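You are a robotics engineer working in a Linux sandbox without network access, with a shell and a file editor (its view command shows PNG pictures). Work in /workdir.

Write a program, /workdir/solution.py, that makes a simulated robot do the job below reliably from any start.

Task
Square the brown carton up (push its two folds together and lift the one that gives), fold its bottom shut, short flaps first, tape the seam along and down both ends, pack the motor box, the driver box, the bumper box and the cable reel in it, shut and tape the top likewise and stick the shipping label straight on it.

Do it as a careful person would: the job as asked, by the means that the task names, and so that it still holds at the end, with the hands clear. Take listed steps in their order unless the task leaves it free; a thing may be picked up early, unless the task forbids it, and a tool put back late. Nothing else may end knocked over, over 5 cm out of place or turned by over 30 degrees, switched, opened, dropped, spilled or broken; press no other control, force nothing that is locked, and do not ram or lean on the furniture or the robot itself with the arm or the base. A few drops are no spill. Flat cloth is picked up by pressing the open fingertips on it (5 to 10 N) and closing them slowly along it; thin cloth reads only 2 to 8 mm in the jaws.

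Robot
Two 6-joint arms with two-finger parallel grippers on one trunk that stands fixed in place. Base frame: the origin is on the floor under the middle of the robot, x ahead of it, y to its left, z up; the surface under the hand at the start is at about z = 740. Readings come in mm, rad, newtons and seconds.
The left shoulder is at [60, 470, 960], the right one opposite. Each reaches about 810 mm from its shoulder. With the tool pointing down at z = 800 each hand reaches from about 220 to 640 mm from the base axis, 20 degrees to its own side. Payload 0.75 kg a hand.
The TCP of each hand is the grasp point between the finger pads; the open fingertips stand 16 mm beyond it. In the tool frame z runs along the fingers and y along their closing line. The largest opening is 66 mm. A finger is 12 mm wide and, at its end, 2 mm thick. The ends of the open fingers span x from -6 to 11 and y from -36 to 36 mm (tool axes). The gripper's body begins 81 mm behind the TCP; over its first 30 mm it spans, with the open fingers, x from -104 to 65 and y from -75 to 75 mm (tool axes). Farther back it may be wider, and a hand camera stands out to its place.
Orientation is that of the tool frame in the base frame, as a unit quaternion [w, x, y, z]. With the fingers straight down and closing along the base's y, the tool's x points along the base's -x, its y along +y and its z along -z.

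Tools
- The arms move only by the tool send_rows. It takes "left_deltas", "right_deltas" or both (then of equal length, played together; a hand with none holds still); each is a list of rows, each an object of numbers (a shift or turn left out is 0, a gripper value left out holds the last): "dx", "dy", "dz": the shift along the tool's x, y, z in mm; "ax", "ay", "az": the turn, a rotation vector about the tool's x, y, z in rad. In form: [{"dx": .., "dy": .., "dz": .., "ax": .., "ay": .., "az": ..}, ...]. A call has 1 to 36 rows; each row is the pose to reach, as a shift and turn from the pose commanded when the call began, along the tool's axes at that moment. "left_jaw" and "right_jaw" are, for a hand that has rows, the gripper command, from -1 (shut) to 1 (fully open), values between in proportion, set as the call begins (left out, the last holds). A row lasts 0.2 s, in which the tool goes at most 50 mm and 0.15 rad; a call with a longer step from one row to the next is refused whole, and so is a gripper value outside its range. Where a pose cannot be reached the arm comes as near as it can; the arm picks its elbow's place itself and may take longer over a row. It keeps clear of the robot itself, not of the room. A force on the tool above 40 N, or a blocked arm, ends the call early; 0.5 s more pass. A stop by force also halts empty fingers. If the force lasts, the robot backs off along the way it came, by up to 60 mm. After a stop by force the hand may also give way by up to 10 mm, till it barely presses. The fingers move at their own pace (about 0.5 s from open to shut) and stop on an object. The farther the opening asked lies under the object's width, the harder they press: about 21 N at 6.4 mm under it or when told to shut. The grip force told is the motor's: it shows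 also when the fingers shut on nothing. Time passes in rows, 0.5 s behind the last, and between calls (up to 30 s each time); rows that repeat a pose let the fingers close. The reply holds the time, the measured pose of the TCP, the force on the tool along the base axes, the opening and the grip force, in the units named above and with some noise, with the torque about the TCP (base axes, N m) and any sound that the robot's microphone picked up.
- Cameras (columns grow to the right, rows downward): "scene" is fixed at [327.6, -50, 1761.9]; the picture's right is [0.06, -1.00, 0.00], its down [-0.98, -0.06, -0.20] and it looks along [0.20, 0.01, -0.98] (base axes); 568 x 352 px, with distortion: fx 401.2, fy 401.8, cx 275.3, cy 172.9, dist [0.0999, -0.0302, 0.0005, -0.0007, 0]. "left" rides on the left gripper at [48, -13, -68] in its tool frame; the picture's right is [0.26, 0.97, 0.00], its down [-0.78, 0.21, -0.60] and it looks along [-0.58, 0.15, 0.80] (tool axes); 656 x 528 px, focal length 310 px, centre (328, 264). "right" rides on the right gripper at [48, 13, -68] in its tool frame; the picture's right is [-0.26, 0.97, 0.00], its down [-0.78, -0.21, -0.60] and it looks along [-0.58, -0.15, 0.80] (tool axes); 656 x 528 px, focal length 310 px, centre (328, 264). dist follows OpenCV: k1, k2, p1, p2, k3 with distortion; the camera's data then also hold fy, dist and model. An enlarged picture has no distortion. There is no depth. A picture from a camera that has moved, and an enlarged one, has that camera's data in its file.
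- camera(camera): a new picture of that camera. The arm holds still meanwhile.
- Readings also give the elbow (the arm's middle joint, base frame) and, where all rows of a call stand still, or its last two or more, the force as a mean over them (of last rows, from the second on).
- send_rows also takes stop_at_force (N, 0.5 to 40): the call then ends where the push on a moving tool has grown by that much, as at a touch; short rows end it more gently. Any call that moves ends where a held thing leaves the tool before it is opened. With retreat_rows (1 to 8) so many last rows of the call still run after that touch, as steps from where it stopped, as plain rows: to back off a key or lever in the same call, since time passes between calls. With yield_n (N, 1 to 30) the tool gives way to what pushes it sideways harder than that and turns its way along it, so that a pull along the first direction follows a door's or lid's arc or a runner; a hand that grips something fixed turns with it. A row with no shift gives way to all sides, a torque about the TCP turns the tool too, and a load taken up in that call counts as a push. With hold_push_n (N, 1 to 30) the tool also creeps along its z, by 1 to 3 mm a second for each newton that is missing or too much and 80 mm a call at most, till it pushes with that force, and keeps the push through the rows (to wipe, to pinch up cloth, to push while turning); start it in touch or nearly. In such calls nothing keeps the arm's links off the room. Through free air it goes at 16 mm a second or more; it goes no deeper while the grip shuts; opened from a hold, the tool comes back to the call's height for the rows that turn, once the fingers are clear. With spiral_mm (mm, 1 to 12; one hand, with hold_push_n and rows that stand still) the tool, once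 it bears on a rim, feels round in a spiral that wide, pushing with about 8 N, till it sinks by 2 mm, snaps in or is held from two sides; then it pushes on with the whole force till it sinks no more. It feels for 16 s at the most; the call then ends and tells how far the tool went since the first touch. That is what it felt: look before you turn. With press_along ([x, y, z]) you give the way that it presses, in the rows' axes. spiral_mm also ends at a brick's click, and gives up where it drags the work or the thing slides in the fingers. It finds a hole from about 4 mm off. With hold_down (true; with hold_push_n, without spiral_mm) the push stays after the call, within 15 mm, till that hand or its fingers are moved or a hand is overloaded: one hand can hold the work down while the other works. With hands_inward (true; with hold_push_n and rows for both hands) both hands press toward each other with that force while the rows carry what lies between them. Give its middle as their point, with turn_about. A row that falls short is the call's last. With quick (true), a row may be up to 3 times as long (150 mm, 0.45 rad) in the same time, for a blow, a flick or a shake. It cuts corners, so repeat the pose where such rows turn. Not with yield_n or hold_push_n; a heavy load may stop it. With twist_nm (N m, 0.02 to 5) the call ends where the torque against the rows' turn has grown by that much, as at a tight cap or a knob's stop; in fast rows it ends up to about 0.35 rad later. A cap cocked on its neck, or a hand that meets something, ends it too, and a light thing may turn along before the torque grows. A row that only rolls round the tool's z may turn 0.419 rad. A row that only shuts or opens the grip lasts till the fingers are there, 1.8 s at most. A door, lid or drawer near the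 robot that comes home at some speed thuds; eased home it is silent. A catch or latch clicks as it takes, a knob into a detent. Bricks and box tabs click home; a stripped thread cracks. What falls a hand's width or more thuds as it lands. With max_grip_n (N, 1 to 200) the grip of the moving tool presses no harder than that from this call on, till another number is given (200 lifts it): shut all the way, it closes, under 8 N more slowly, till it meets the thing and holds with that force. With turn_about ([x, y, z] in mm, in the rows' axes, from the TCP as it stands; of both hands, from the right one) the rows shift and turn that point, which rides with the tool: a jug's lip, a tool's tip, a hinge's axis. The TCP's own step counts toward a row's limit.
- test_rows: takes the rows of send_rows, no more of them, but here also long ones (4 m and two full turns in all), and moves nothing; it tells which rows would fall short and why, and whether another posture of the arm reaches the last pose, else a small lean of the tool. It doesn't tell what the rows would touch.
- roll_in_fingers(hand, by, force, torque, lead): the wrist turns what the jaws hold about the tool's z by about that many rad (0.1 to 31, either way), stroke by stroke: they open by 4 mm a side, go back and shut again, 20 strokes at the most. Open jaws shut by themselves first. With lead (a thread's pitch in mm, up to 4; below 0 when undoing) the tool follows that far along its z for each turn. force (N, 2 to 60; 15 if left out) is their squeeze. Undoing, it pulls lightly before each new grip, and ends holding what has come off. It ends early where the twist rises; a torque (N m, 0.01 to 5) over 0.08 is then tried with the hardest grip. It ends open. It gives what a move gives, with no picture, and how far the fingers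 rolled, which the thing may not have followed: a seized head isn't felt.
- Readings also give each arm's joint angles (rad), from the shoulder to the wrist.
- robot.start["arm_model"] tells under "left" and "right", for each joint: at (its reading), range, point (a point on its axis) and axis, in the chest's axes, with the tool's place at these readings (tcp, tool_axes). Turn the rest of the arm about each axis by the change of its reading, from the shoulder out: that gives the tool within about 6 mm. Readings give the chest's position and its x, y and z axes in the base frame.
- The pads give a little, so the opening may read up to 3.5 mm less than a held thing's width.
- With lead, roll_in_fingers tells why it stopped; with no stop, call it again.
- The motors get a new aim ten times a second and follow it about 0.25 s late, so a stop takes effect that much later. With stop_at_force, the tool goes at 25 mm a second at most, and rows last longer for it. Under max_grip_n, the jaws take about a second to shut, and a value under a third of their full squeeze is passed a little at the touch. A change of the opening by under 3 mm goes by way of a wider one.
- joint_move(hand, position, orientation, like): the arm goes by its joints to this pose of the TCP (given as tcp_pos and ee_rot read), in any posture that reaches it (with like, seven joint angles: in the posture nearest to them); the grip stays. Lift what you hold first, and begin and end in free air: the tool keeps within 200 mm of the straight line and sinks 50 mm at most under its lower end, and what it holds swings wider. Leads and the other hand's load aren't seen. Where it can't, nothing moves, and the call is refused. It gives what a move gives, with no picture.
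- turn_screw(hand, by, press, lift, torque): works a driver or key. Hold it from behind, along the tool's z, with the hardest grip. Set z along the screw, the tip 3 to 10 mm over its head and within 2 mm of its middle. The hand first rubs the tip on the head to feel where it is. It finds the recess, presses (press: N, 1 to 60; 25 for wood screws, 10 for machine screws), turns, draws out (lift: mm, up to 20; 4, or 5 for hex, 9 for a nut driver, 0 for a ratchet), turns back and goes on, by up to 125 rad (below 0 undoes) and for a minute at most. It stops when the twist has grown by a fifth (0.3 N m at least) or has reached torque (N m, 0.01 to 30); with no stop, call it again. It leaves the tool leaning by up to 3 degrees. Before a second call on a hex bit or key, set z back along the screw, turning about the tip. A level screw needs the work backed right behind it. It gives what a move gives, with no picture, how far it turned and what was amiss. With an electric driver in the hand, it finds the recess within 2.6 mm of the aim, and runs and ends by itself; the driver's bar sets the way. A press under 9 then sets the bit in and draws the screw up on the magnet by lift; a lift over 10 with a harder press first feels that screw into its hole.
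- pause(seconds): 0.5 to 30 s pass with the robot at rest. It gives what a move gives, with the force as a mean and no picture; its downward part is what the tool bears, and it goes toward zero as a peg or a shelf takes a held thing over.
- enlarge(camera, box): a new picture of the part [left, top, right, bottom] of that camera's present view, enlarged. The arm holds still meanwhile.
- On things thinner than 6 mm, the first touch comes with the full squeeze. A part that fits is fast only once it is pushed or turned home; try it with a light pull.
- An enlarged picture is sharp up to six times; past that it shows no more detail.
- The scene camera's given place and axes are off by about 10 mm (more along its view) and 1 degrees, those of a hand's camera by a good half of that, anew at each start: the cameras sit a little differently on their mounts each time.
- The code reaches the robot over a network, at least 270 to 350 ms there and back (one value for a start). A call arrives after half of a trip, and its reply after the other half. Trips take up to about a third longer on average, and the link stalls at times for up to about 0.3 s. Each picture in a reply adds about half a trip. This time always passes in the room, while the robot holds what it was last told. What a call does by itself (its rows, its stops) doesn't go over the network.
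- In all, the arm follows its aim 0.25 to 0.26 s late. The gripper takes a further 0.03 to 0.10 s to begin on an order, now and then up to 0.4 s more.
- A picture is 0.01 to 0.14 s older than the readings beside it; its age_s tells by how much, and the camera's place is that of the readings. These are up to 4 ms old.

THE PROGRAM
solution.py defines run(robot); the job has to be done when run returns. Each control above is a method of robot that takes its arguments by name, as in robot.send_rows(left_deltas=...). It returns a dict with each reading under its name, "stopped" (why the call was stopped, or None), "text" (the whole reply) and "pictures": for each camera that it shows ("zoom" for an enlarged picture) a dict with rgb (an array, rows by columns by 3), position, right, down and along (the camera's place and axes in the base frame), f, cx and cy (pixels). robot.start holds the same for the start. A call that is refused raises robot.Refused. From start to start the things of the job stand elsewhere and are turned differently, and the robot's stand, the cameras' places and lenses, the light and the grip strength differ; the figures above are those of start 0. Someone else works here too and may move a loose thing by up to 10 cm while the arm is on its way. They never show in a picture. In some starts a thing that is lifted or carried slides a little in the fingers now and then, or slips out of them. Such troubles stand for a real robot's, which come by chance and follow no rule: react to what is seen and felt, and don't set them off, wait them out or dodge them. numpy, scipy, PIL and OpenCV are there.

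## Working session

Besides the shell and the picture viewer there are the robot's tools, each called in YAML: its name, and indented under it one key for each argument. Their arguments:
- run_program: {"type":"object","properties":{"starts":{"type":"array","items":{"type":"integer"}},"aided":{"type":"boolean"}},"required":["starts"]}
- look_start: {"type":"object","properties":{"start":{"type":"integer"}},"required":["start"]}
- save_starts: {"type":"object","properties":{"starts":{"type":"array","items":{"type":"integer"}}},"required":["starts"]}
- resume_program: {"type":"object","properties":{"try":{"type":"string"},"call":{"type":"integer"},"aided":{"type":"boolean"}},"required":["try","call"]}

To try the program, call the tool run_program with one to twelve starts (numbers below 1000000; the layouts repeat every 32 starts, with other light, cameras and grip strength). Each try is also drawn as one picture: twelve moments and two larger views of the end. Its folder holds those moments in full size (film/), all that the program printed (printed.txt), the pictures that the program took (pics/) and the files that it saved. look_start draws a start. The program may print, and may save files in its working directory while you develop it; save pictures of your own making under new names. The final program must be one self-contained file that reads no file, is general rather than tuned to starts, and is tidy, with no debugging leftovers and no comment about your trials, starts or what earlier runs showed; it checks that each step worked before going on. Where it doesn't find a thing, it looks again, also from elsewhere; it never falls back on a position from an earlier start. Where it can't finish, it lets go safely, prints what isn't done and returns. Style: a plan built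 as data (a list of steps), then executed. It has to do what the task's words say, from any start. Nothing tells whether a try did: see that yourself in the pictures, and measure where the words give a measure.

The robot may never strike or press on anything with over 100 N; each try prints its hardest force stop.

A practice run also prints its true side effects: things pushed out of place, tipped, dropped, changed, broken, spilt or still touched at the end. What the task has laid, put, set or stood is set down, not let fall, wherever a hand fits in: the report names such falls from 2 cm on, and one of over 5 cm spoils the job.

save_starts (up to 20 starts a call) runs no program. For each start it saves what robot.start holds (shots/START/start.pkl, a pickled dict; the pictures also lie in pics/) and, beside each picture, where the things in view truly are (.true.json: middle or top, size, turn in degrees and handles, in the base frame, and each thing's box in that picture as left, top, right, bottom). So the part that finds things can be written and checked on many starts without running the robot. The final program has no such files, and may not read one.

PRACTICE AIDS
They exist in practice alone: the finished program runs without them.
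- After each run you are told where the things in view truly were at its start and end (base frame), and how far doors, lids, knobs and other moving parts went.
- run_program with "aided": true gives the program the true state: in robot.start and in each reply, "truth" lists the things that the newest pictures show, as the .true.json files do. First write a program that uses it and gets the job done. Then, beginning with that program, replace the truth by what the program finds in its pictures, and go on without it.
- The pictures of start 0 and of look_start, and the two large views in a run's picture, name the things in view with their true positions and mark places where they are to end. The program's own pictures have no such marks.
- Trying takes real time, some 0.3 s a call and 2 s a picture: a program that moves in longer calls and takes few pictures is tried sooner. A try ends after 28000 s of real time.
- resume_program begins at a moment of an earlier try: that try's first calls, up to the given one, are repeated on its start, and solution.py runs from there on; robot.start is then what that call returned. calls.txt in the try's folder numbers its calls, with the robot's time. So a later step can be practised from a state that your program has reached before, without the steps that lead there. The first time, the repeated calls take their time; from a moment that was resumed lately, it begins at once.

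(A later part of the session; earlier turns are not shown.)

View /workdir/v/a.png

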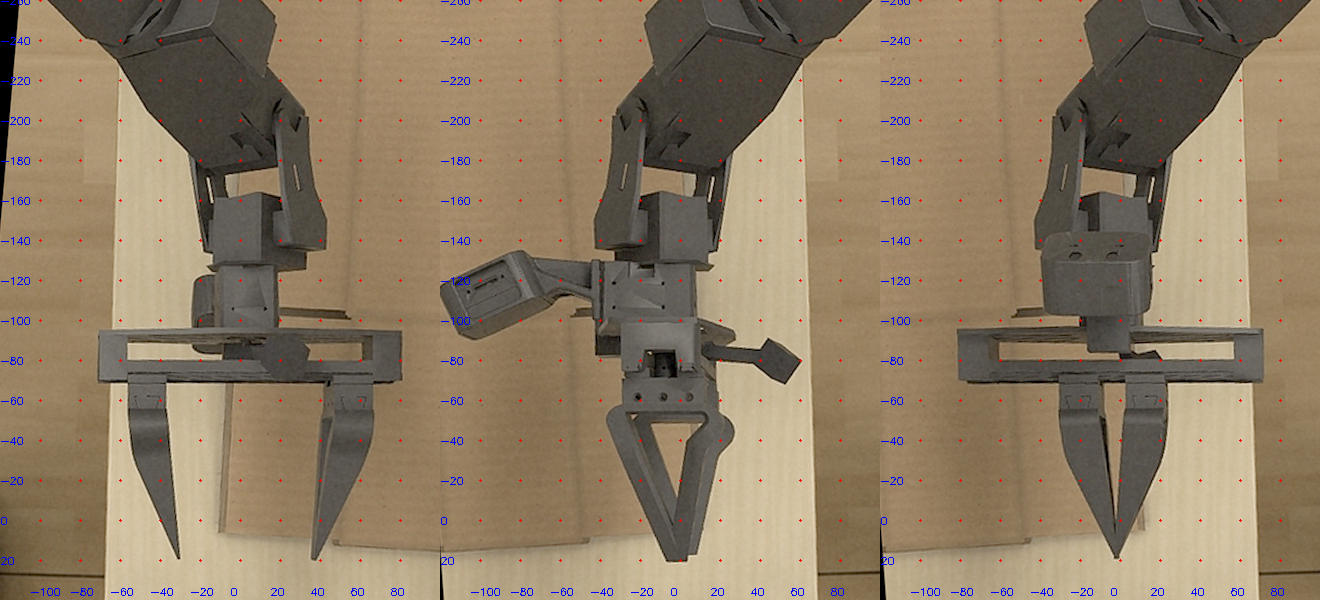

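```bash
cd /workdir; ls; wc -l dev/*.py tools/*; cat dev/lib.py
```

```text
__pycache__
dev
pics
runs
shots
solution.py
start0
tools
v
   32 dev/exp.py
   13 dev/fithid.py
   31 dev/fitservo.py
  191 dev/lib.py
   22 tools/dry.py
    4 tools/last.sh
    3 tools/mk.sh
   16 tools/mont.py
  312 total
import numpy as np, time, pickle, os, json
from scipy.spatial.transform import Rotation as Rot, Slerp
np.set_printoptions(precision=1, suppress=True, linewidth=200)
A=lambda *a: np.array(a,float)
rad=np.radians; deg=np.degrees
def unit(v): v=np.asarray(v,float); return v/np.linalg.norm(v)
def q2R(q): return Rot.from_quat([q[1],q[2],q[3],q[0]]).as_matrix()
def R2q(R): q=Rot.from_matrix(R).as_quat(); return [float(q[3]),float(q[0]),float(q[1]),float(q[2])]
def rot(ax,d): return Rot.from_rotvec(unit(ax)*rad(d)).as_matrix()
X,Y,Z=np.eye(3)
def Rz(d): return rot(Z,d)
def frame(z,y=None,x=None):
    z=unit(z)
    if y is not None:
        y=unit(np.asarray(y,float)-z*np.dot(y,z)); x=np.cross(y,z)
    else:
        x=unit(np.asarray(x,float)-z*np.dot(x,z)); y=np.cross(z,x)
    return np.column_stack([x,y,z])
DOWN=frame(-Z,y=Y)
def T(p,R=np.eye(3)):
    M=np.eye(4); M[:3,:3]=R; M[:3,3]=p; return M
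inv=np.linalg.inv
def ap(M,p): return np.asarray(p,float)@M[:3,:3].T+M[:3,3]
SH={'left':A(60,470,960),'right':A(60,-470,960)}
L1,L2,L3=305.9,300.0,199.8
LIM=np.array([[-3.054,3.054],[-1.815,1.222],[0.035,3.107],[-3.054,3.054],[-1.833,2.199],[-3.054,3.054]])
OFF=np.arctan2(60,300)
def ry(a): c,s=np.cos(a),np.sin(a); return np.array([[c,0,s],[0,1,0],[-s,0,c]])
def rx(a): c,s=np.cos(a),np.sin(a); return np.array([[1,0,0],[0,c,-s],[0,s,c]])
def rz(a): c,s=np.cos(a),np.sin(a); return np.array([[c,-s,0],[s,c,0],[0,0,1]])
E=np.array([[0,0,1.],[0,1,0],[-1,0,0]])
def fk(h,q,full=False):
    if len(q)==7: q=[q[0],q[1],*q[3:]]
    s=-1 if h=='left' else 1
    R=rz(s*q[0]); el=SH[h]+R@ry(q[1]+OFF)@A(0,0,L1)
    R3=R@ry(q[1]+q[2]-np.pi/2); w=el+R3@A(L2,0,0)
    R6=R3@rx(s*q[3])@ry(q[4])@rx(s*q[5])
    M=T(w+R6@A(L3,0,0),R6@E)
    return (M,el,w) if full else M
def ik(h,M,flip=False):
    s=-1 if h=='left' else 1
    w=M[:3,3]-M[:3,2]*L3-SH[h]
    a=np.arctan2(w[1],w[0]); r=np.hypot(w[0],w[1]); d=np.hypot(r,w[2])
    if d>=L1+L2 or d<20: return None
    be=np.arccos((L1*L1+d*d-L2*L2)/(2*L1*d)); ga=np.pi-np.arccos((L1*L1+L2*L2-d*d)/(2*L1*L2))
    q1=np.arctan2(r,w[2])-be-OFF; q2=ga+OFF
    R=(rz(a)@ry(q1+q2-np.pi/2)).T@M[:3,:3]@E.T
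    q4=np.arccos(np.clip(R[0,0],-1,1)); q3=np.arctan2(R[1,0],-R[2,0]); q5=np.arctan2(R[0,1],R[0,2])
    if flip: q4=-q4; q3=(q3+2*np.pi)%(2*np.pi)-np.pi; q5=(q5+2*np.pi)%(2*np.pi)-np.pi
    return A(s*a,q1,q2,s*q3,q4,s*q5)
def q7(q): return [float(v) for v in (q[0],q[1],0,*q[2:])]
def interp(M0,M1,t):
    r=Rot.from_matrix(M0[:3,:3].T@M1[:3,:3]).as_rotvec()
    return T(M0[:3,3]*(1-t)+M1[:3,3]*t,M0[:3,:3]@Rot.from_rotvec(r*t).as_matrix())
def dist(M0,M1): return np.linalg.norm(M0[:3,3]-M1[:3,3]),Rot.from_matrix(M0[:3,:3].T@M1[:3,:3]).magnitude()
HANDS=('left','right')
def axes(h,q):
    s=-1 if h=='left' else 1
    R=rz(s*q[0]); R3=R@ry(q[1]+q[2]-np.pi/2); R4=R3@rx(s*q[3]); M,el,w=fk(h,q,True)
    return np.array([s*Z,R[:,1],R[:,1],s*R3[:,0],R4[:,1],s*M[:3,2]]),np.array([SH[h],SH[h],el,w,w,w]),M
FRIC=A(4.5,10,10,5.5,4.5,7.5)/1000
def sag(h,q):
    ax,pt,M=axes(h,q); g=lambda v,j: np.cross(v,-Z)@ax[j]
    u,f,t=unit(pt[2]-pt[1]),unit(pt[3]-pt[2]),M[:3,2]-.2*M[:3,0]
    return A(0,15*g(u,1)+10.7*g(f,1)+3.3*g(t,1),8.6*g(f,2)+1*g(t,2),9*g(t,3),6*g(t,4),0)/1000
def iknear(h,M,q0):
    c=[q for q in (ik(h,M),ik(h,M,True)) if q is not None]
    return min(c,key=lambda q:np.abs(q-q0).sum()) if c else None
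class Bot:
    def __init__(s,robot,prev=None):
        s.r=robot; s.n=0; s.last=robot.start; s.truth={}; s.t0=time.time(); s.log={}
        s.mem={}
        if prev:
            d=pickle.load(open(f'/workdir/runs/{prev[0]}/state.pkl','rb'))
            s.n=prev[1]; s.cmd,s.mem,s.last,s.truth,s.sent,s.dir,s.qd=pickle.loads(d[prev[1]]); s.log={k:v for k,v in d.items() if k<=prev[1]}
        else:
            s.cmd={h:s.meas(h) for h in HANDS}; s.sent=dict(s.cmd); s.dir={h:np.zeros(6) for h in HANDS}; s.qd={h:s.q(h) for h in HANDS}
        s.see(robot.start)
    def see(s,r):
        s.fresh={t['name']:t for t in r.get('truth') or []}; s.truth.update(s.fresh)
    def call(s,name,**k):
        r=getattr(s.r,name)(**k); s.n+=1
        if 'left_tcp_pos' in r: s.last=r
        s.see(r); s.save()
        return r
    def save(s):
        s.log[s.n]=pickle.dumps((s.cmd,s.mem,{k:v for k,v in s.last.items() if k not in('pictures','truth','text')},s.truth,s.sent,s.dir,s.qd))
        pickle.dump(s.log,open('state.pkl','wb'))
    def meas(s,h): return T(s.last[h+'_tcp_pos'],q2R(s.last[h+'_ee_rot']))
    def q(s,h): q=s.last[h+'_joint angles']; return A(q[0],q[1],*q[3:])
    def F(s,h): return np.array(s.last[h+'_ft_force'])
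    def show(s,tag='',hands=HANDS):
        o=f"[{s.n} t={s.last['time']:.0f} w={time.time()-s.t0:.0f}] {tag}"
        for h in hands:
            m=s.meas(h); e=deg(Rot.from_matrix(m[:3,:3]@s.cmd[h][:3,:3].T).as_rotvec())
            o+=f" |{h[0]} p{m[:3,3]} e{m[:3,3]-s.cmd[h][:3,3]} r{e} F{s.F(h)} w{s.last[h+'_width']}"
        ex={k:v for k,v in s.last.items() if not k.startswith(('left_','right_','chest','left j','right j')) and k not in('text','time','truth','pictures','arm_model') and v}
        print(o,ex if ex else '')
    def comp(s,h,M):
        q=iknear(h,M,s.qd[h])
        if q is None: print('UNREACHABLE',h,M[:3,3]); return M
        if (q<LIM[:,0]).any() or (q>LIM[:,1]).any() or np.abs(q-s.qd[h]).max()>.6: print('LIMIT/JUMP',h,q,s.qd[h])
        s.dir[h]=np.clip(s.dir[h]+(q-s.qd[h])/.004,-1,1); s.qd[h]=q
        return fk(h,q-sag(h,q)+FRIC*s.dir[h])
    def jm(s,h,M,flip=False,tag=''):
        q=ik(h,M,flip); s.dir[h]=np.clip((q-s.q(h))/.02,-1,1); s.qd[h]=q; S=s.comp(h,M)
        r=s.call('joint_move',hand=h,position=[float(v) for v in S[:3,3]],orientation=R2q(S[:3,:3]),like=q7(q))
        s.cmd[h]=M.copy(); s.sent[h]=S; s.save(); s.show('jm '+tag,[h]); return r
    def go(s,left=None,right=None,v=150,w=35,hold=0,tag='',quiet=False,**k):
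        P={h:(p if isinstance(p,list) else [p]) for h,p in (('left',left),('right',right)) if p is not None}
        n=max(len(p) for p in P.values())
        for h in P: P[h]=[s.cmd[h]]+P[h]+[P[h][-1]]*(n-len(P[h]))
        rows={h:[] for h in P}
        for i in range(n):
            m=1
            for h in P:
                d,a=dist(P[h][i],P[h][i+1]); m=max(m,int(np.ceil(max(d/min(v*.2,36),a/min(rad(w)*.2,.115))-1e-6)))
            for h in P: rows[h]+=[interp(P[h][i],P[h][i+1],(j+1)/m) for j in range(m)]
        for h in P: rows[h]+=[rows[h][-1]]*hold
        N=len(rows[h])
        for i in range(0,N,36):
            kw=dict(k)
            for h in P:
                I=inv(s.sent[h]); L=[]
                for M in rows[h][i:i+36]:
                    S=s.comp(h,M); d,a=dist(s.sent[h],S); s.sent[h]=interp(s.sent[h],S,min(1,49/(d+1e-9),.147/(a+1e-9))); D=I@s.sent[h]; L.append(dict(zip(('dx','dy','dz','ax','ay','az'),map(float,[*D[:3,3],*Rot.from_matrix(D[:3,:3]).as_rotvec()]))))
                kw[h+'_deltas']=L
            r=s.call('send_rows',**kw)
            for h in P: s.cmd[h]=rows[h][i:i+36][-1].copy()
            if r['stopped']:
                s.show('STOP '+tag,list(P))
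                for h in P: s.cmd[h]=s.meas(h); s.qd[h]=s.q(h); s.sent[h]=s.meas(h)
                s.save(); return r
            s.save()
        if not quiet: s.show(tag,list(P))
        return r
    def jaw(s,h,val,hold=2,**k): return s.go(**{h:s.cmd[h],h+'_jaw':val},hold=hold,tag='jaw',**k)
    def cam(s,c): return s.call('camera',camera=c)['pictures'][c]
    def zoom(s,c,box): return s.call('enlarge',camera=c,box=[int(v) for v in box])['pictures']['zoom']
    def look(s,p,size=400):
        c=s.mem.get('scene') or {k:v for k,v in s.cam('scene').items() if k!='rgb'}
        s.mem['scene']=c
        u=proj(c,p); d=np.dot(np.asarray(p)-c['position'],c['along']); hh=size/2*c['f']/d; ww=hh*568/352
        u[0]=np.clip(u[0],min(ww,284),max(568-ww,284)); u[1]=np.clip(u[1],min(hh,176),max(352-hh,176))
        return s.zoom('scene',[max(0,u[0]-ww),max(0,u[1]-hh),min(568,u[0]+ww),min(352,u[1]+hh)])
    def hlook(s,h,p,size=200):
        c=handcam(h,s.meas(h)); u=proj(c,p); d=np.dot(np.asarray(p)-c['position'],c['along']); hh=size/2*c['f']/d; ww=hh*656/528
        return s.zoom(h,[max(0,u[0]-ww),max(0,u[1]-hh),min(656,u[0]+ww),min(528,u[1]+hh)])
    def carton(s,pos=False):
        o='   '
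        for n,t in sorted(s.fresh.items()):
            if not n.startswith('brown'): continue
            k=''.join(w[0] for w in n[13:].replace(' flap','').replace('bottom','B').replace('top','T').split())
            o+=f" {k}:"+(f"{t['now']:.0f}" if 'now' in t else f"y{t.get('yaw')}t{t.get('tilt')}")
            if pos or 'now' not in t: o+=str([int(x) for x in t.get('centre',t.get('top'))]).replace(' ','')
        print(o)
def camT(h):
    s=-1 if h=='left' else 1
    al=unit([-.58,-.15*s,.80]); ri=unit([-.26*s,.97,0]); ri=unit(ri-al*ri.dot(al))
    return T([48,13*s,-68],np.column_stack([ri,np.cross(al,ri),al]))
def handcam(h,M):
    C=M@camT(h); return dict(position=C[:3,3],right=C[:3,0],down=C[:3,1],along=C[:3,2],f=309.8,cx=328,cy=264)
def proj(c,p):
    d=np.asarray(p,float)-c['position']; z=d@c['along']; x=d@c['right']/z; y=d@c['down']/z
    if c.get('dist') is not None:
        k1,k2,p1,p2,k3=c['dist']; r=x*x+y*y; g=1+k1*r+k2*r*r+k3*r**3
        x,y=x*g+2*p1*x*y+p2*(r+2*x*x),y*g+p1*(r+2*y*y)+2*p2*x*y
    return np.stack([c['cx']+c['f']*x,c['cy']+c.get('fy',c['f'])*y],-1)
def ray(c,u):
    u=np.asarray(u,float)
    x=(u[...,0]-c['cx'])/c['f']; y=(u[...,1]-c['cy'])/c.get('fy',c['f'])
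    if c.get('dist') is not None:
        k1,k2,p1,p2,k3=c['dist']; x0,y0=x,y
        for _ in range(8):
            r=x*x+y*y; g=1+k1*r+k2*r*r+k3*r**3
            x,y=(x0-2*p1*x*y-p2*(r+2*x*x))/g,(y0-p1*(r+2*y*y)-2*p2*x*y)/g
    return x[...,None]*np.array(c['right'])+y[...,None]*np.array(c['down'])+np.array(c['along'])
def onz(c,u,z):
    d=ray(c,u); p=np.array(c['position']); return p+d*((z-p[2])/d[...,2])[...,None]
def aim(h,eye,target,x=None):
    """tool pose whose camera sits at eye, with target seen in the free upper part of the picture"""
    eye=np.asarray(eye,float); C=camT(h); v=unit(C[:3,2]-0.35*C[:3,1])
    d=unit(np.asarray(target)-eye)
    R=frame(d,x=(-Z if x is None else x))@frame(v,x=X).T
    return T(eye-R@C[:3,3],R)

def run(robot):
    try: main(robot)
    except Exception:
        import traceback; print(traceback.format_exc()[-700:])
    print(' '*3000)
```

```bash
cd /workdir; cat tools/mk.sh tools/last.sh tools/dry.py tools/mont.py; ls runs; ls shots/0 shots/0/pics; cat shots/0/pics/*scene*.true.json | head -150
```

```text
#!/bin/bash
# mk.sh START : solution.py = dev lib + stdin, then dry run
cat /workdir/dev/lib.py > /workdir/solution.py; tee /workdir/dev/exp.py >> /workdir/solution.py; for s in "$@"; do python3 /workdir/tools/dry.py $s; done
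#!/bin/bash
# last.sh cols width [sed range] : print the log of the newest run and make a montage of its pictures
cd /workdir; R=$(ls -d runs/* | tail -1); date +%T; echo $R; grep -v '^ *$' $R/printed.txt | cut -c1-${W:-260}
F=$(ls $R/pics/*.png | grep -v '/000_' | sed -n "${3:-1,99p}"); [ -n "$F" ] && tools/mont.py v/a.png ${1:-4} ${2:-400} $F
import sys,os,pickle,json,io,contextlib,importlib.util,numpy as np
sys.path.insert(0,'/workdir/dev'); import lib
st=int(sys.argv[1])%32
spec=importlib.util.spec_from_file_location('sol','/workdir/solution.py'); S=importlib.util.module_from_spec(spec); spec.loader.exec_module(S)
class Mock:
    class Refused(Exception): pass
    def __init__(s):
        s.start=pickle.load(open(f'/workdir/shots/{st}/start.pkl','rb'))
        s.start['truth']=[t for c in('scene','left','right') for t in json.load(open(f'/workdir/shots/{st}/pics/000_{c}.true.json'))['things']]
        s.s=dict(s.start); s.s['pictures']=dict(s.s['pictures'],zoom=s.s['pictures']['scene']); s.dry=True
    def __getattr__(s,n): return lambda **k: dict(s.s)
old=S.Bot.meas
S.Bot.meas=lambda s,h: s.cmd[h] if hasattr(s,'cmd') else old(s,h)
oq=S.Bot.q
S.Bot.q=lambda s,h: s.qd[h] if hasattr(s,'qd') else oq(s,h)
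S.Bot.save=lambda s: None
os.makedirs(f'/tmp/dry_start{sys.argv[1]}',exist_ok=True); os.chdir(f'/tmp/dry_start{sys.argv[1]}')
o=io.StringIO()
with contextlib.redirect_stdout(o): S.run(Mock())
L=o.getvalue().splitlines()
bad=[l[:200] for l in L if any(k in l for k in('UNREACH','LIMIT','Error','File "','COLL','DRY'))]
print('\n'.join(bad[:25]) if bad else 'dry ok')
#!/usr/bin/env python3
import sys,os
from PIL import Image, ImageDraw
# mont.py out cols width files...
out,cols,w=sys.argv[1],int(sys.argv[2]),int(sys.argv[3]); fs=sys.argv[4:]
ims=[]
for f in fs:
    im=Image.open(f).convert('RGB'); im=im.resize((w,int(im.height*w/im.width)),Image.LANCZOS)
    ImageDraw.Draw(im).text((3,3),f.replace('runs/','').replace('pics/','')[-34:],fill=(255,255,0)); ims.append(im)
rows=[ims[i:i+cols] for i in range(0,len(ims),cols)]
H=sum(max(i.height for i in r) for r in rows)
W=Image.new('RGB',(w*cols,H)); y=0
for r in rows:
    for k,i in enumerate(r): W.paste(i,(k*w,y))
    y+=max(i.height for i in r)
W.save(out)
003_start0
004_start0
005_start0
006_start0
006_start13
006_start4
007_start0
008_start26
009_start0
009_start32
009_start64
010_start0
010_start32
010_start64
011_start0
011_start32
011_start64
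012_start10
012_start9
shots/0:
pics
start.pkl

shots/0/pics:
000_left.json
000_left.png
000_left.true.json
000_right.json
000_right.png
000_right.true.json
000_scene.json
000_scene.png
000_scene.true.json
{"time_s": 0.0, "things": [{"name": "motor box", "centre": [410.0, 20.0, 759.0], "size": [52.0, 48.0, 38.0], "yaw": -157.0, "tilt": 0, "foot_top_z": [740.0, 778.0], "box": [236, 201, 262, 229]}, {"name": "brown carton inside", "top": [489.0, -190.0, 818.0], "size": [208.0, 138.0], "yaw": -88.0}, {"name": "driver box", "centre": [425.0, 108.0, 751.0], "size": [72.0, 48.0, 22.0], "yaw": 159.0, "tilt": 0, "foot_top_z": [740.0, 762.0], "box": [200, 191, 230, 225]}, {"name": "bumper box", "centre": [428.0, 198.0, 756.0], "size": [66.0, 46.0, 32.0], "yaw": 180.0, "tilt": 0, "foot_top_z": [740.0, 772.0], "box": [167, 191, 191, 219]}, {"name": "cable reel", "centre": [541.0, 239.0, 757.0], "size": [54.0, 54.0, 34.0], "yaw": 179.0, "tilt": 0, "foot_top_z": [740.0, 774.0], "box": [156, 148, 180, 172]}, {"name": "shipping label", "centre": [655.0, 112.0, 815.0], "size": [76.0, 114.0, 0.0], "yaw": -118.0, "tilt": 0, "foot_top_z": [814.0, 816.0], "box": [192, 87, 242, 140]}, {"name": "brown carton left bottom flap", "centre": [447.0, -156.0, 748.0], "handles": [[418.0, -181.0, 749.0]], "moves": "turns", "axis": [0.03, -1.0, 0.03], "pivot": [486.0, -155.0, 748.0], "now": 0.0, "shut_open": [90.0, 0.0], "box": [291, 189, 345, 219]}, {"name": "brown carton front bottom flap", "centre": [445.0, -191.0, 742.0], "handles": [[414.0, -157.0, 742.0]], "moves": "turns", "axis": [-0.03, 1.0, 0.0], "pivot": [483.0, -190.0, 742.0], "now": 0.0, "shut_open": [90.0, 0.0], "box": [291, 203, 307, 221]}, {"name": "brown carton left wall", "centre": [530.0, -154.0, 748.0], "moves": "turns", "axis": [-1.0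, -0.03, 0.0], "pivot": [532.0, -229.0, 749.0], "now": 2.0, "shut_open": [90.0, 0.0], "box": [290, 156, 348, 190]}, {"name": "brown carton back bottom flap", "centre": [449.0, -341.0, 751.0], "handles": [[420.0, -378.0, 751.0]], "moves": "turns", "axis": [0.03, -1.0, 0.0], "pivot": [487.0, -340.0, 751.0], "now": 0.0, "shut_open": [90.0, 0.0], "box": [362, 192, 438, 225]}, {"name": "brown carton back wall", "centre": [535.0, -339.0, 751.0], "moves": "turns", "axis": [-1.0, -0.03, 0.0], "pivot": [539.0, -449.0, 749.0], "now": 178.0, "shut_open": [90.0, 0.0], "box": [348, 155, 438, 195]}, {"name": "brown carton left top flap", "centre": [612.0, -151.0, 748.0], "handles": [[642.0, -150.0, 748.0]], "moves": "turns", "axis": [-0.03, 1.0, -0.03], "pivot": [574.0, -153.0, 748.0], "now": 0.0, "shut_open": [90.0, 0.0], "box": [291, 128, 347, 157]}, {"name": "brown carton front top flap", "centre": [617.0, -186.0, 742.0], "handles": [[647.0, -185.0, 742.0]], "moves": "turns", "axis": [0.03, -1.0, 0.0], "pivot": [579.0, -187.0, 742.0], "now": 0.0, "shut_open": [90.0, 0.0], "box": [291, 127, 350, 156]}, {"name": "brown carton back top flap", "centre": [622.0, -336.0, 751.0], "handles": [[651.0, -335.0, 751.0]], "moves": "turns", "axis": [-0.03, 1.0, 0.0], "pivot": [583.0, -337.0, 751.0], "now": 0.0, "shut_open": [90.0, 0.0], "box": [349, 127, 434, 157]}, {"name": "label feeder", "centre": [678.0, 100.0, 777.0], "size": [120.0, 118.0, 75.0], "yaw": -118.0, "tilt": 0, "foot_top_z": [740.0, 815.0], "box": [192, 75, 257, 141]}, {"name": "red tape gun", "centre": [527.0, -537.0, 769.0], "size": [307.0, 125.0, 58.0], "yaw": -3.0, "tilt": 0, "foot_top_z": [740.0, 798.0], "handles": [[433.0, -549.0, 769.0]], "box": [446, 120, 509, 245]}]}
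```

View /workdir/start0/pics/000_scene.png

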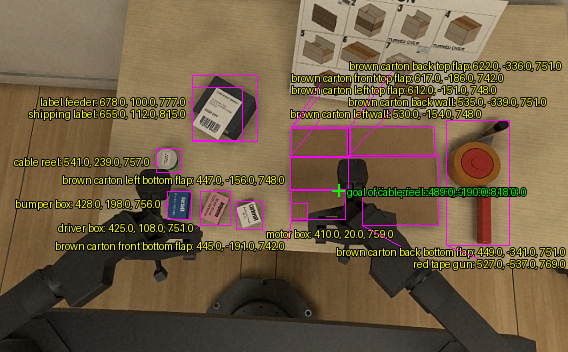

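```bash
cd /workdir; python3 - <<'E'
import json
for s in range(32):
    t={}
    for c in('left','right','scene'):
        for x in json.load(open(f'shots/{s}/pics/000_{c}.true.json'))['things']: t[x['name']]=x
    def g(n):
        x=t.get(n)
        if not x: return '-'
        c=x.get('centre',x.get('top')); return f"{c[0]:.0f},{c[1]:.0f}"+(f"/{x['yaw']:.0f}" if n in('red tape gun','brown carton inside','label feeder') or 'leaf' in n else '')
    lf=[n for n in t if not n.startswith('brown') and n not in('motor box','driver box','bumper box','cable reel','red tape gun','label feeder','shipping label')]
    print(s,'C',g('brown carton inside'),'|',*[g(n) for n in('motor box','driver box','bumper box','cable reel')],'| G',g('red tape gun'),'F',g('label feeder'),*[g(n) for n in lf])
E
tools/mont.py v/a.png 3 500 shots/{9,10,26}/pics/000_scene.png
```

```text
0 C 489,-190/-88 | 410,20 425,108 428,198 541,239 | G 527,-537/-3 F 678,100/-118
1 C 364,-7/-110 | 377,185 396,360 485,226 498,357 | G - F 606,174/-97
2 C 374,-244/-61 | 413,206 300,109 439,39 584,179 | G 527,-559/-1 F - 795,-237/-90
3 C 378,-75/-90 | 325,77 357,299 463,85 446,312 | G - F 576,150/-90
4 C 478,-125/-90 | 534,266 648,217 522,163 453,265 | G - F -
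5 C 306,-163/-76 | 419,31 330,297 384,185 288,116 | G - F 568,90/-79
6 C 350,-231/-98 | 355,-3 383,123 607,-77 438,-67 | G - F 525,79/-87
7 C 346,-125/-52 | 317,98 366,340 490,86 452,341 | G - F 619,174/-93
8 C 455,-96/-122 | 452,314 400,147 491,192 627,237 | G - F 598,119/-88
9 C 489,-142/-109 | 350,224 342,88 367,-35 477,55 | G 487,-523/6 F 593,123/-93
10 C 428,-125/-90 | 311,81 320,238 414,36 467,207 | G - F 626,100/-90
11 C 388,-86/-60 | 305,196 467,248 317,107 596,25 | G - F 607,141/-93
12 C 402,-98/-72 | 312,63 353,188 520,118 566,234 | G - F 656,92/-105
13 C 428,-78/-79 | 412,168 528,319 531,220 529,114 | G - F 707,189/-113
14 C 428,-175/-90 | 347,-10 388,90 470,20 310,91 | G 504,-563/5 F -
15 C 406,-107/-86 | 311,61 321,176 414,88 441,365 | G - F 545,155/-81
16 C 443,-97/-82 | 455,283 343,216 425,89 518,178 | G - F 663,125/-73
17 C 395,-33/-107 | 353,147 357,241 454,151 411,404 | G - F 574,274/-113
18 C 313,-123/-87 | 412,231 322,254 315,65 457,355 | G - F - 691,-188/-93
19 C 427,-49/-77 | 535,354 354,260 444,139 444,227 | G - F 593,177/-110
20 C 442,-122/-96 | 304,-25 316,115 424,240 428,93 | G - F 599,181/-124
21 C 369,-174/-61 | 339,78 386,276 614,-43 448,54 | G - F 672,94/-90
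22 C 400,-75/-64 | 330,149 380,348 464,144 489,270 | G - F 670,200/-67
23 C 412,-142/-91 | 385,34 389,139 515,75 514,199 | G 488,-520/8 F -
24 C 428,-175/-90 | 575,163 362,61 448,79 461,174 | G 504,-563/5 F -
25 C 378,-76/-80 | 340,265 461,223 315,155 454,126 | G - F 598,127/-88
26 C 428,-75/-90 | 344,121 546,274 496,115 364,305 | G - F 626,150/-90
27 C 432,-75/-138 | 409,134 314,160 431,352 438,270 | G 453,-442/19 F 565,189/-76
28 C 428,-125/-90 | 371,107 438,267 480,108 342,211 | G - F 626,100/-90
29 C 441,-7/-94 | 337,227 491,183 366,334 494,327 | G - F 624,233/-94
30 C 401,-203/-115 | 332,109 399,235 520,-25 398,-20 | G - F 559,122/-76
31 C 439,-161/-91 | 325,112 402,216 454,41 529,166 | G - F 576,50/-90
```

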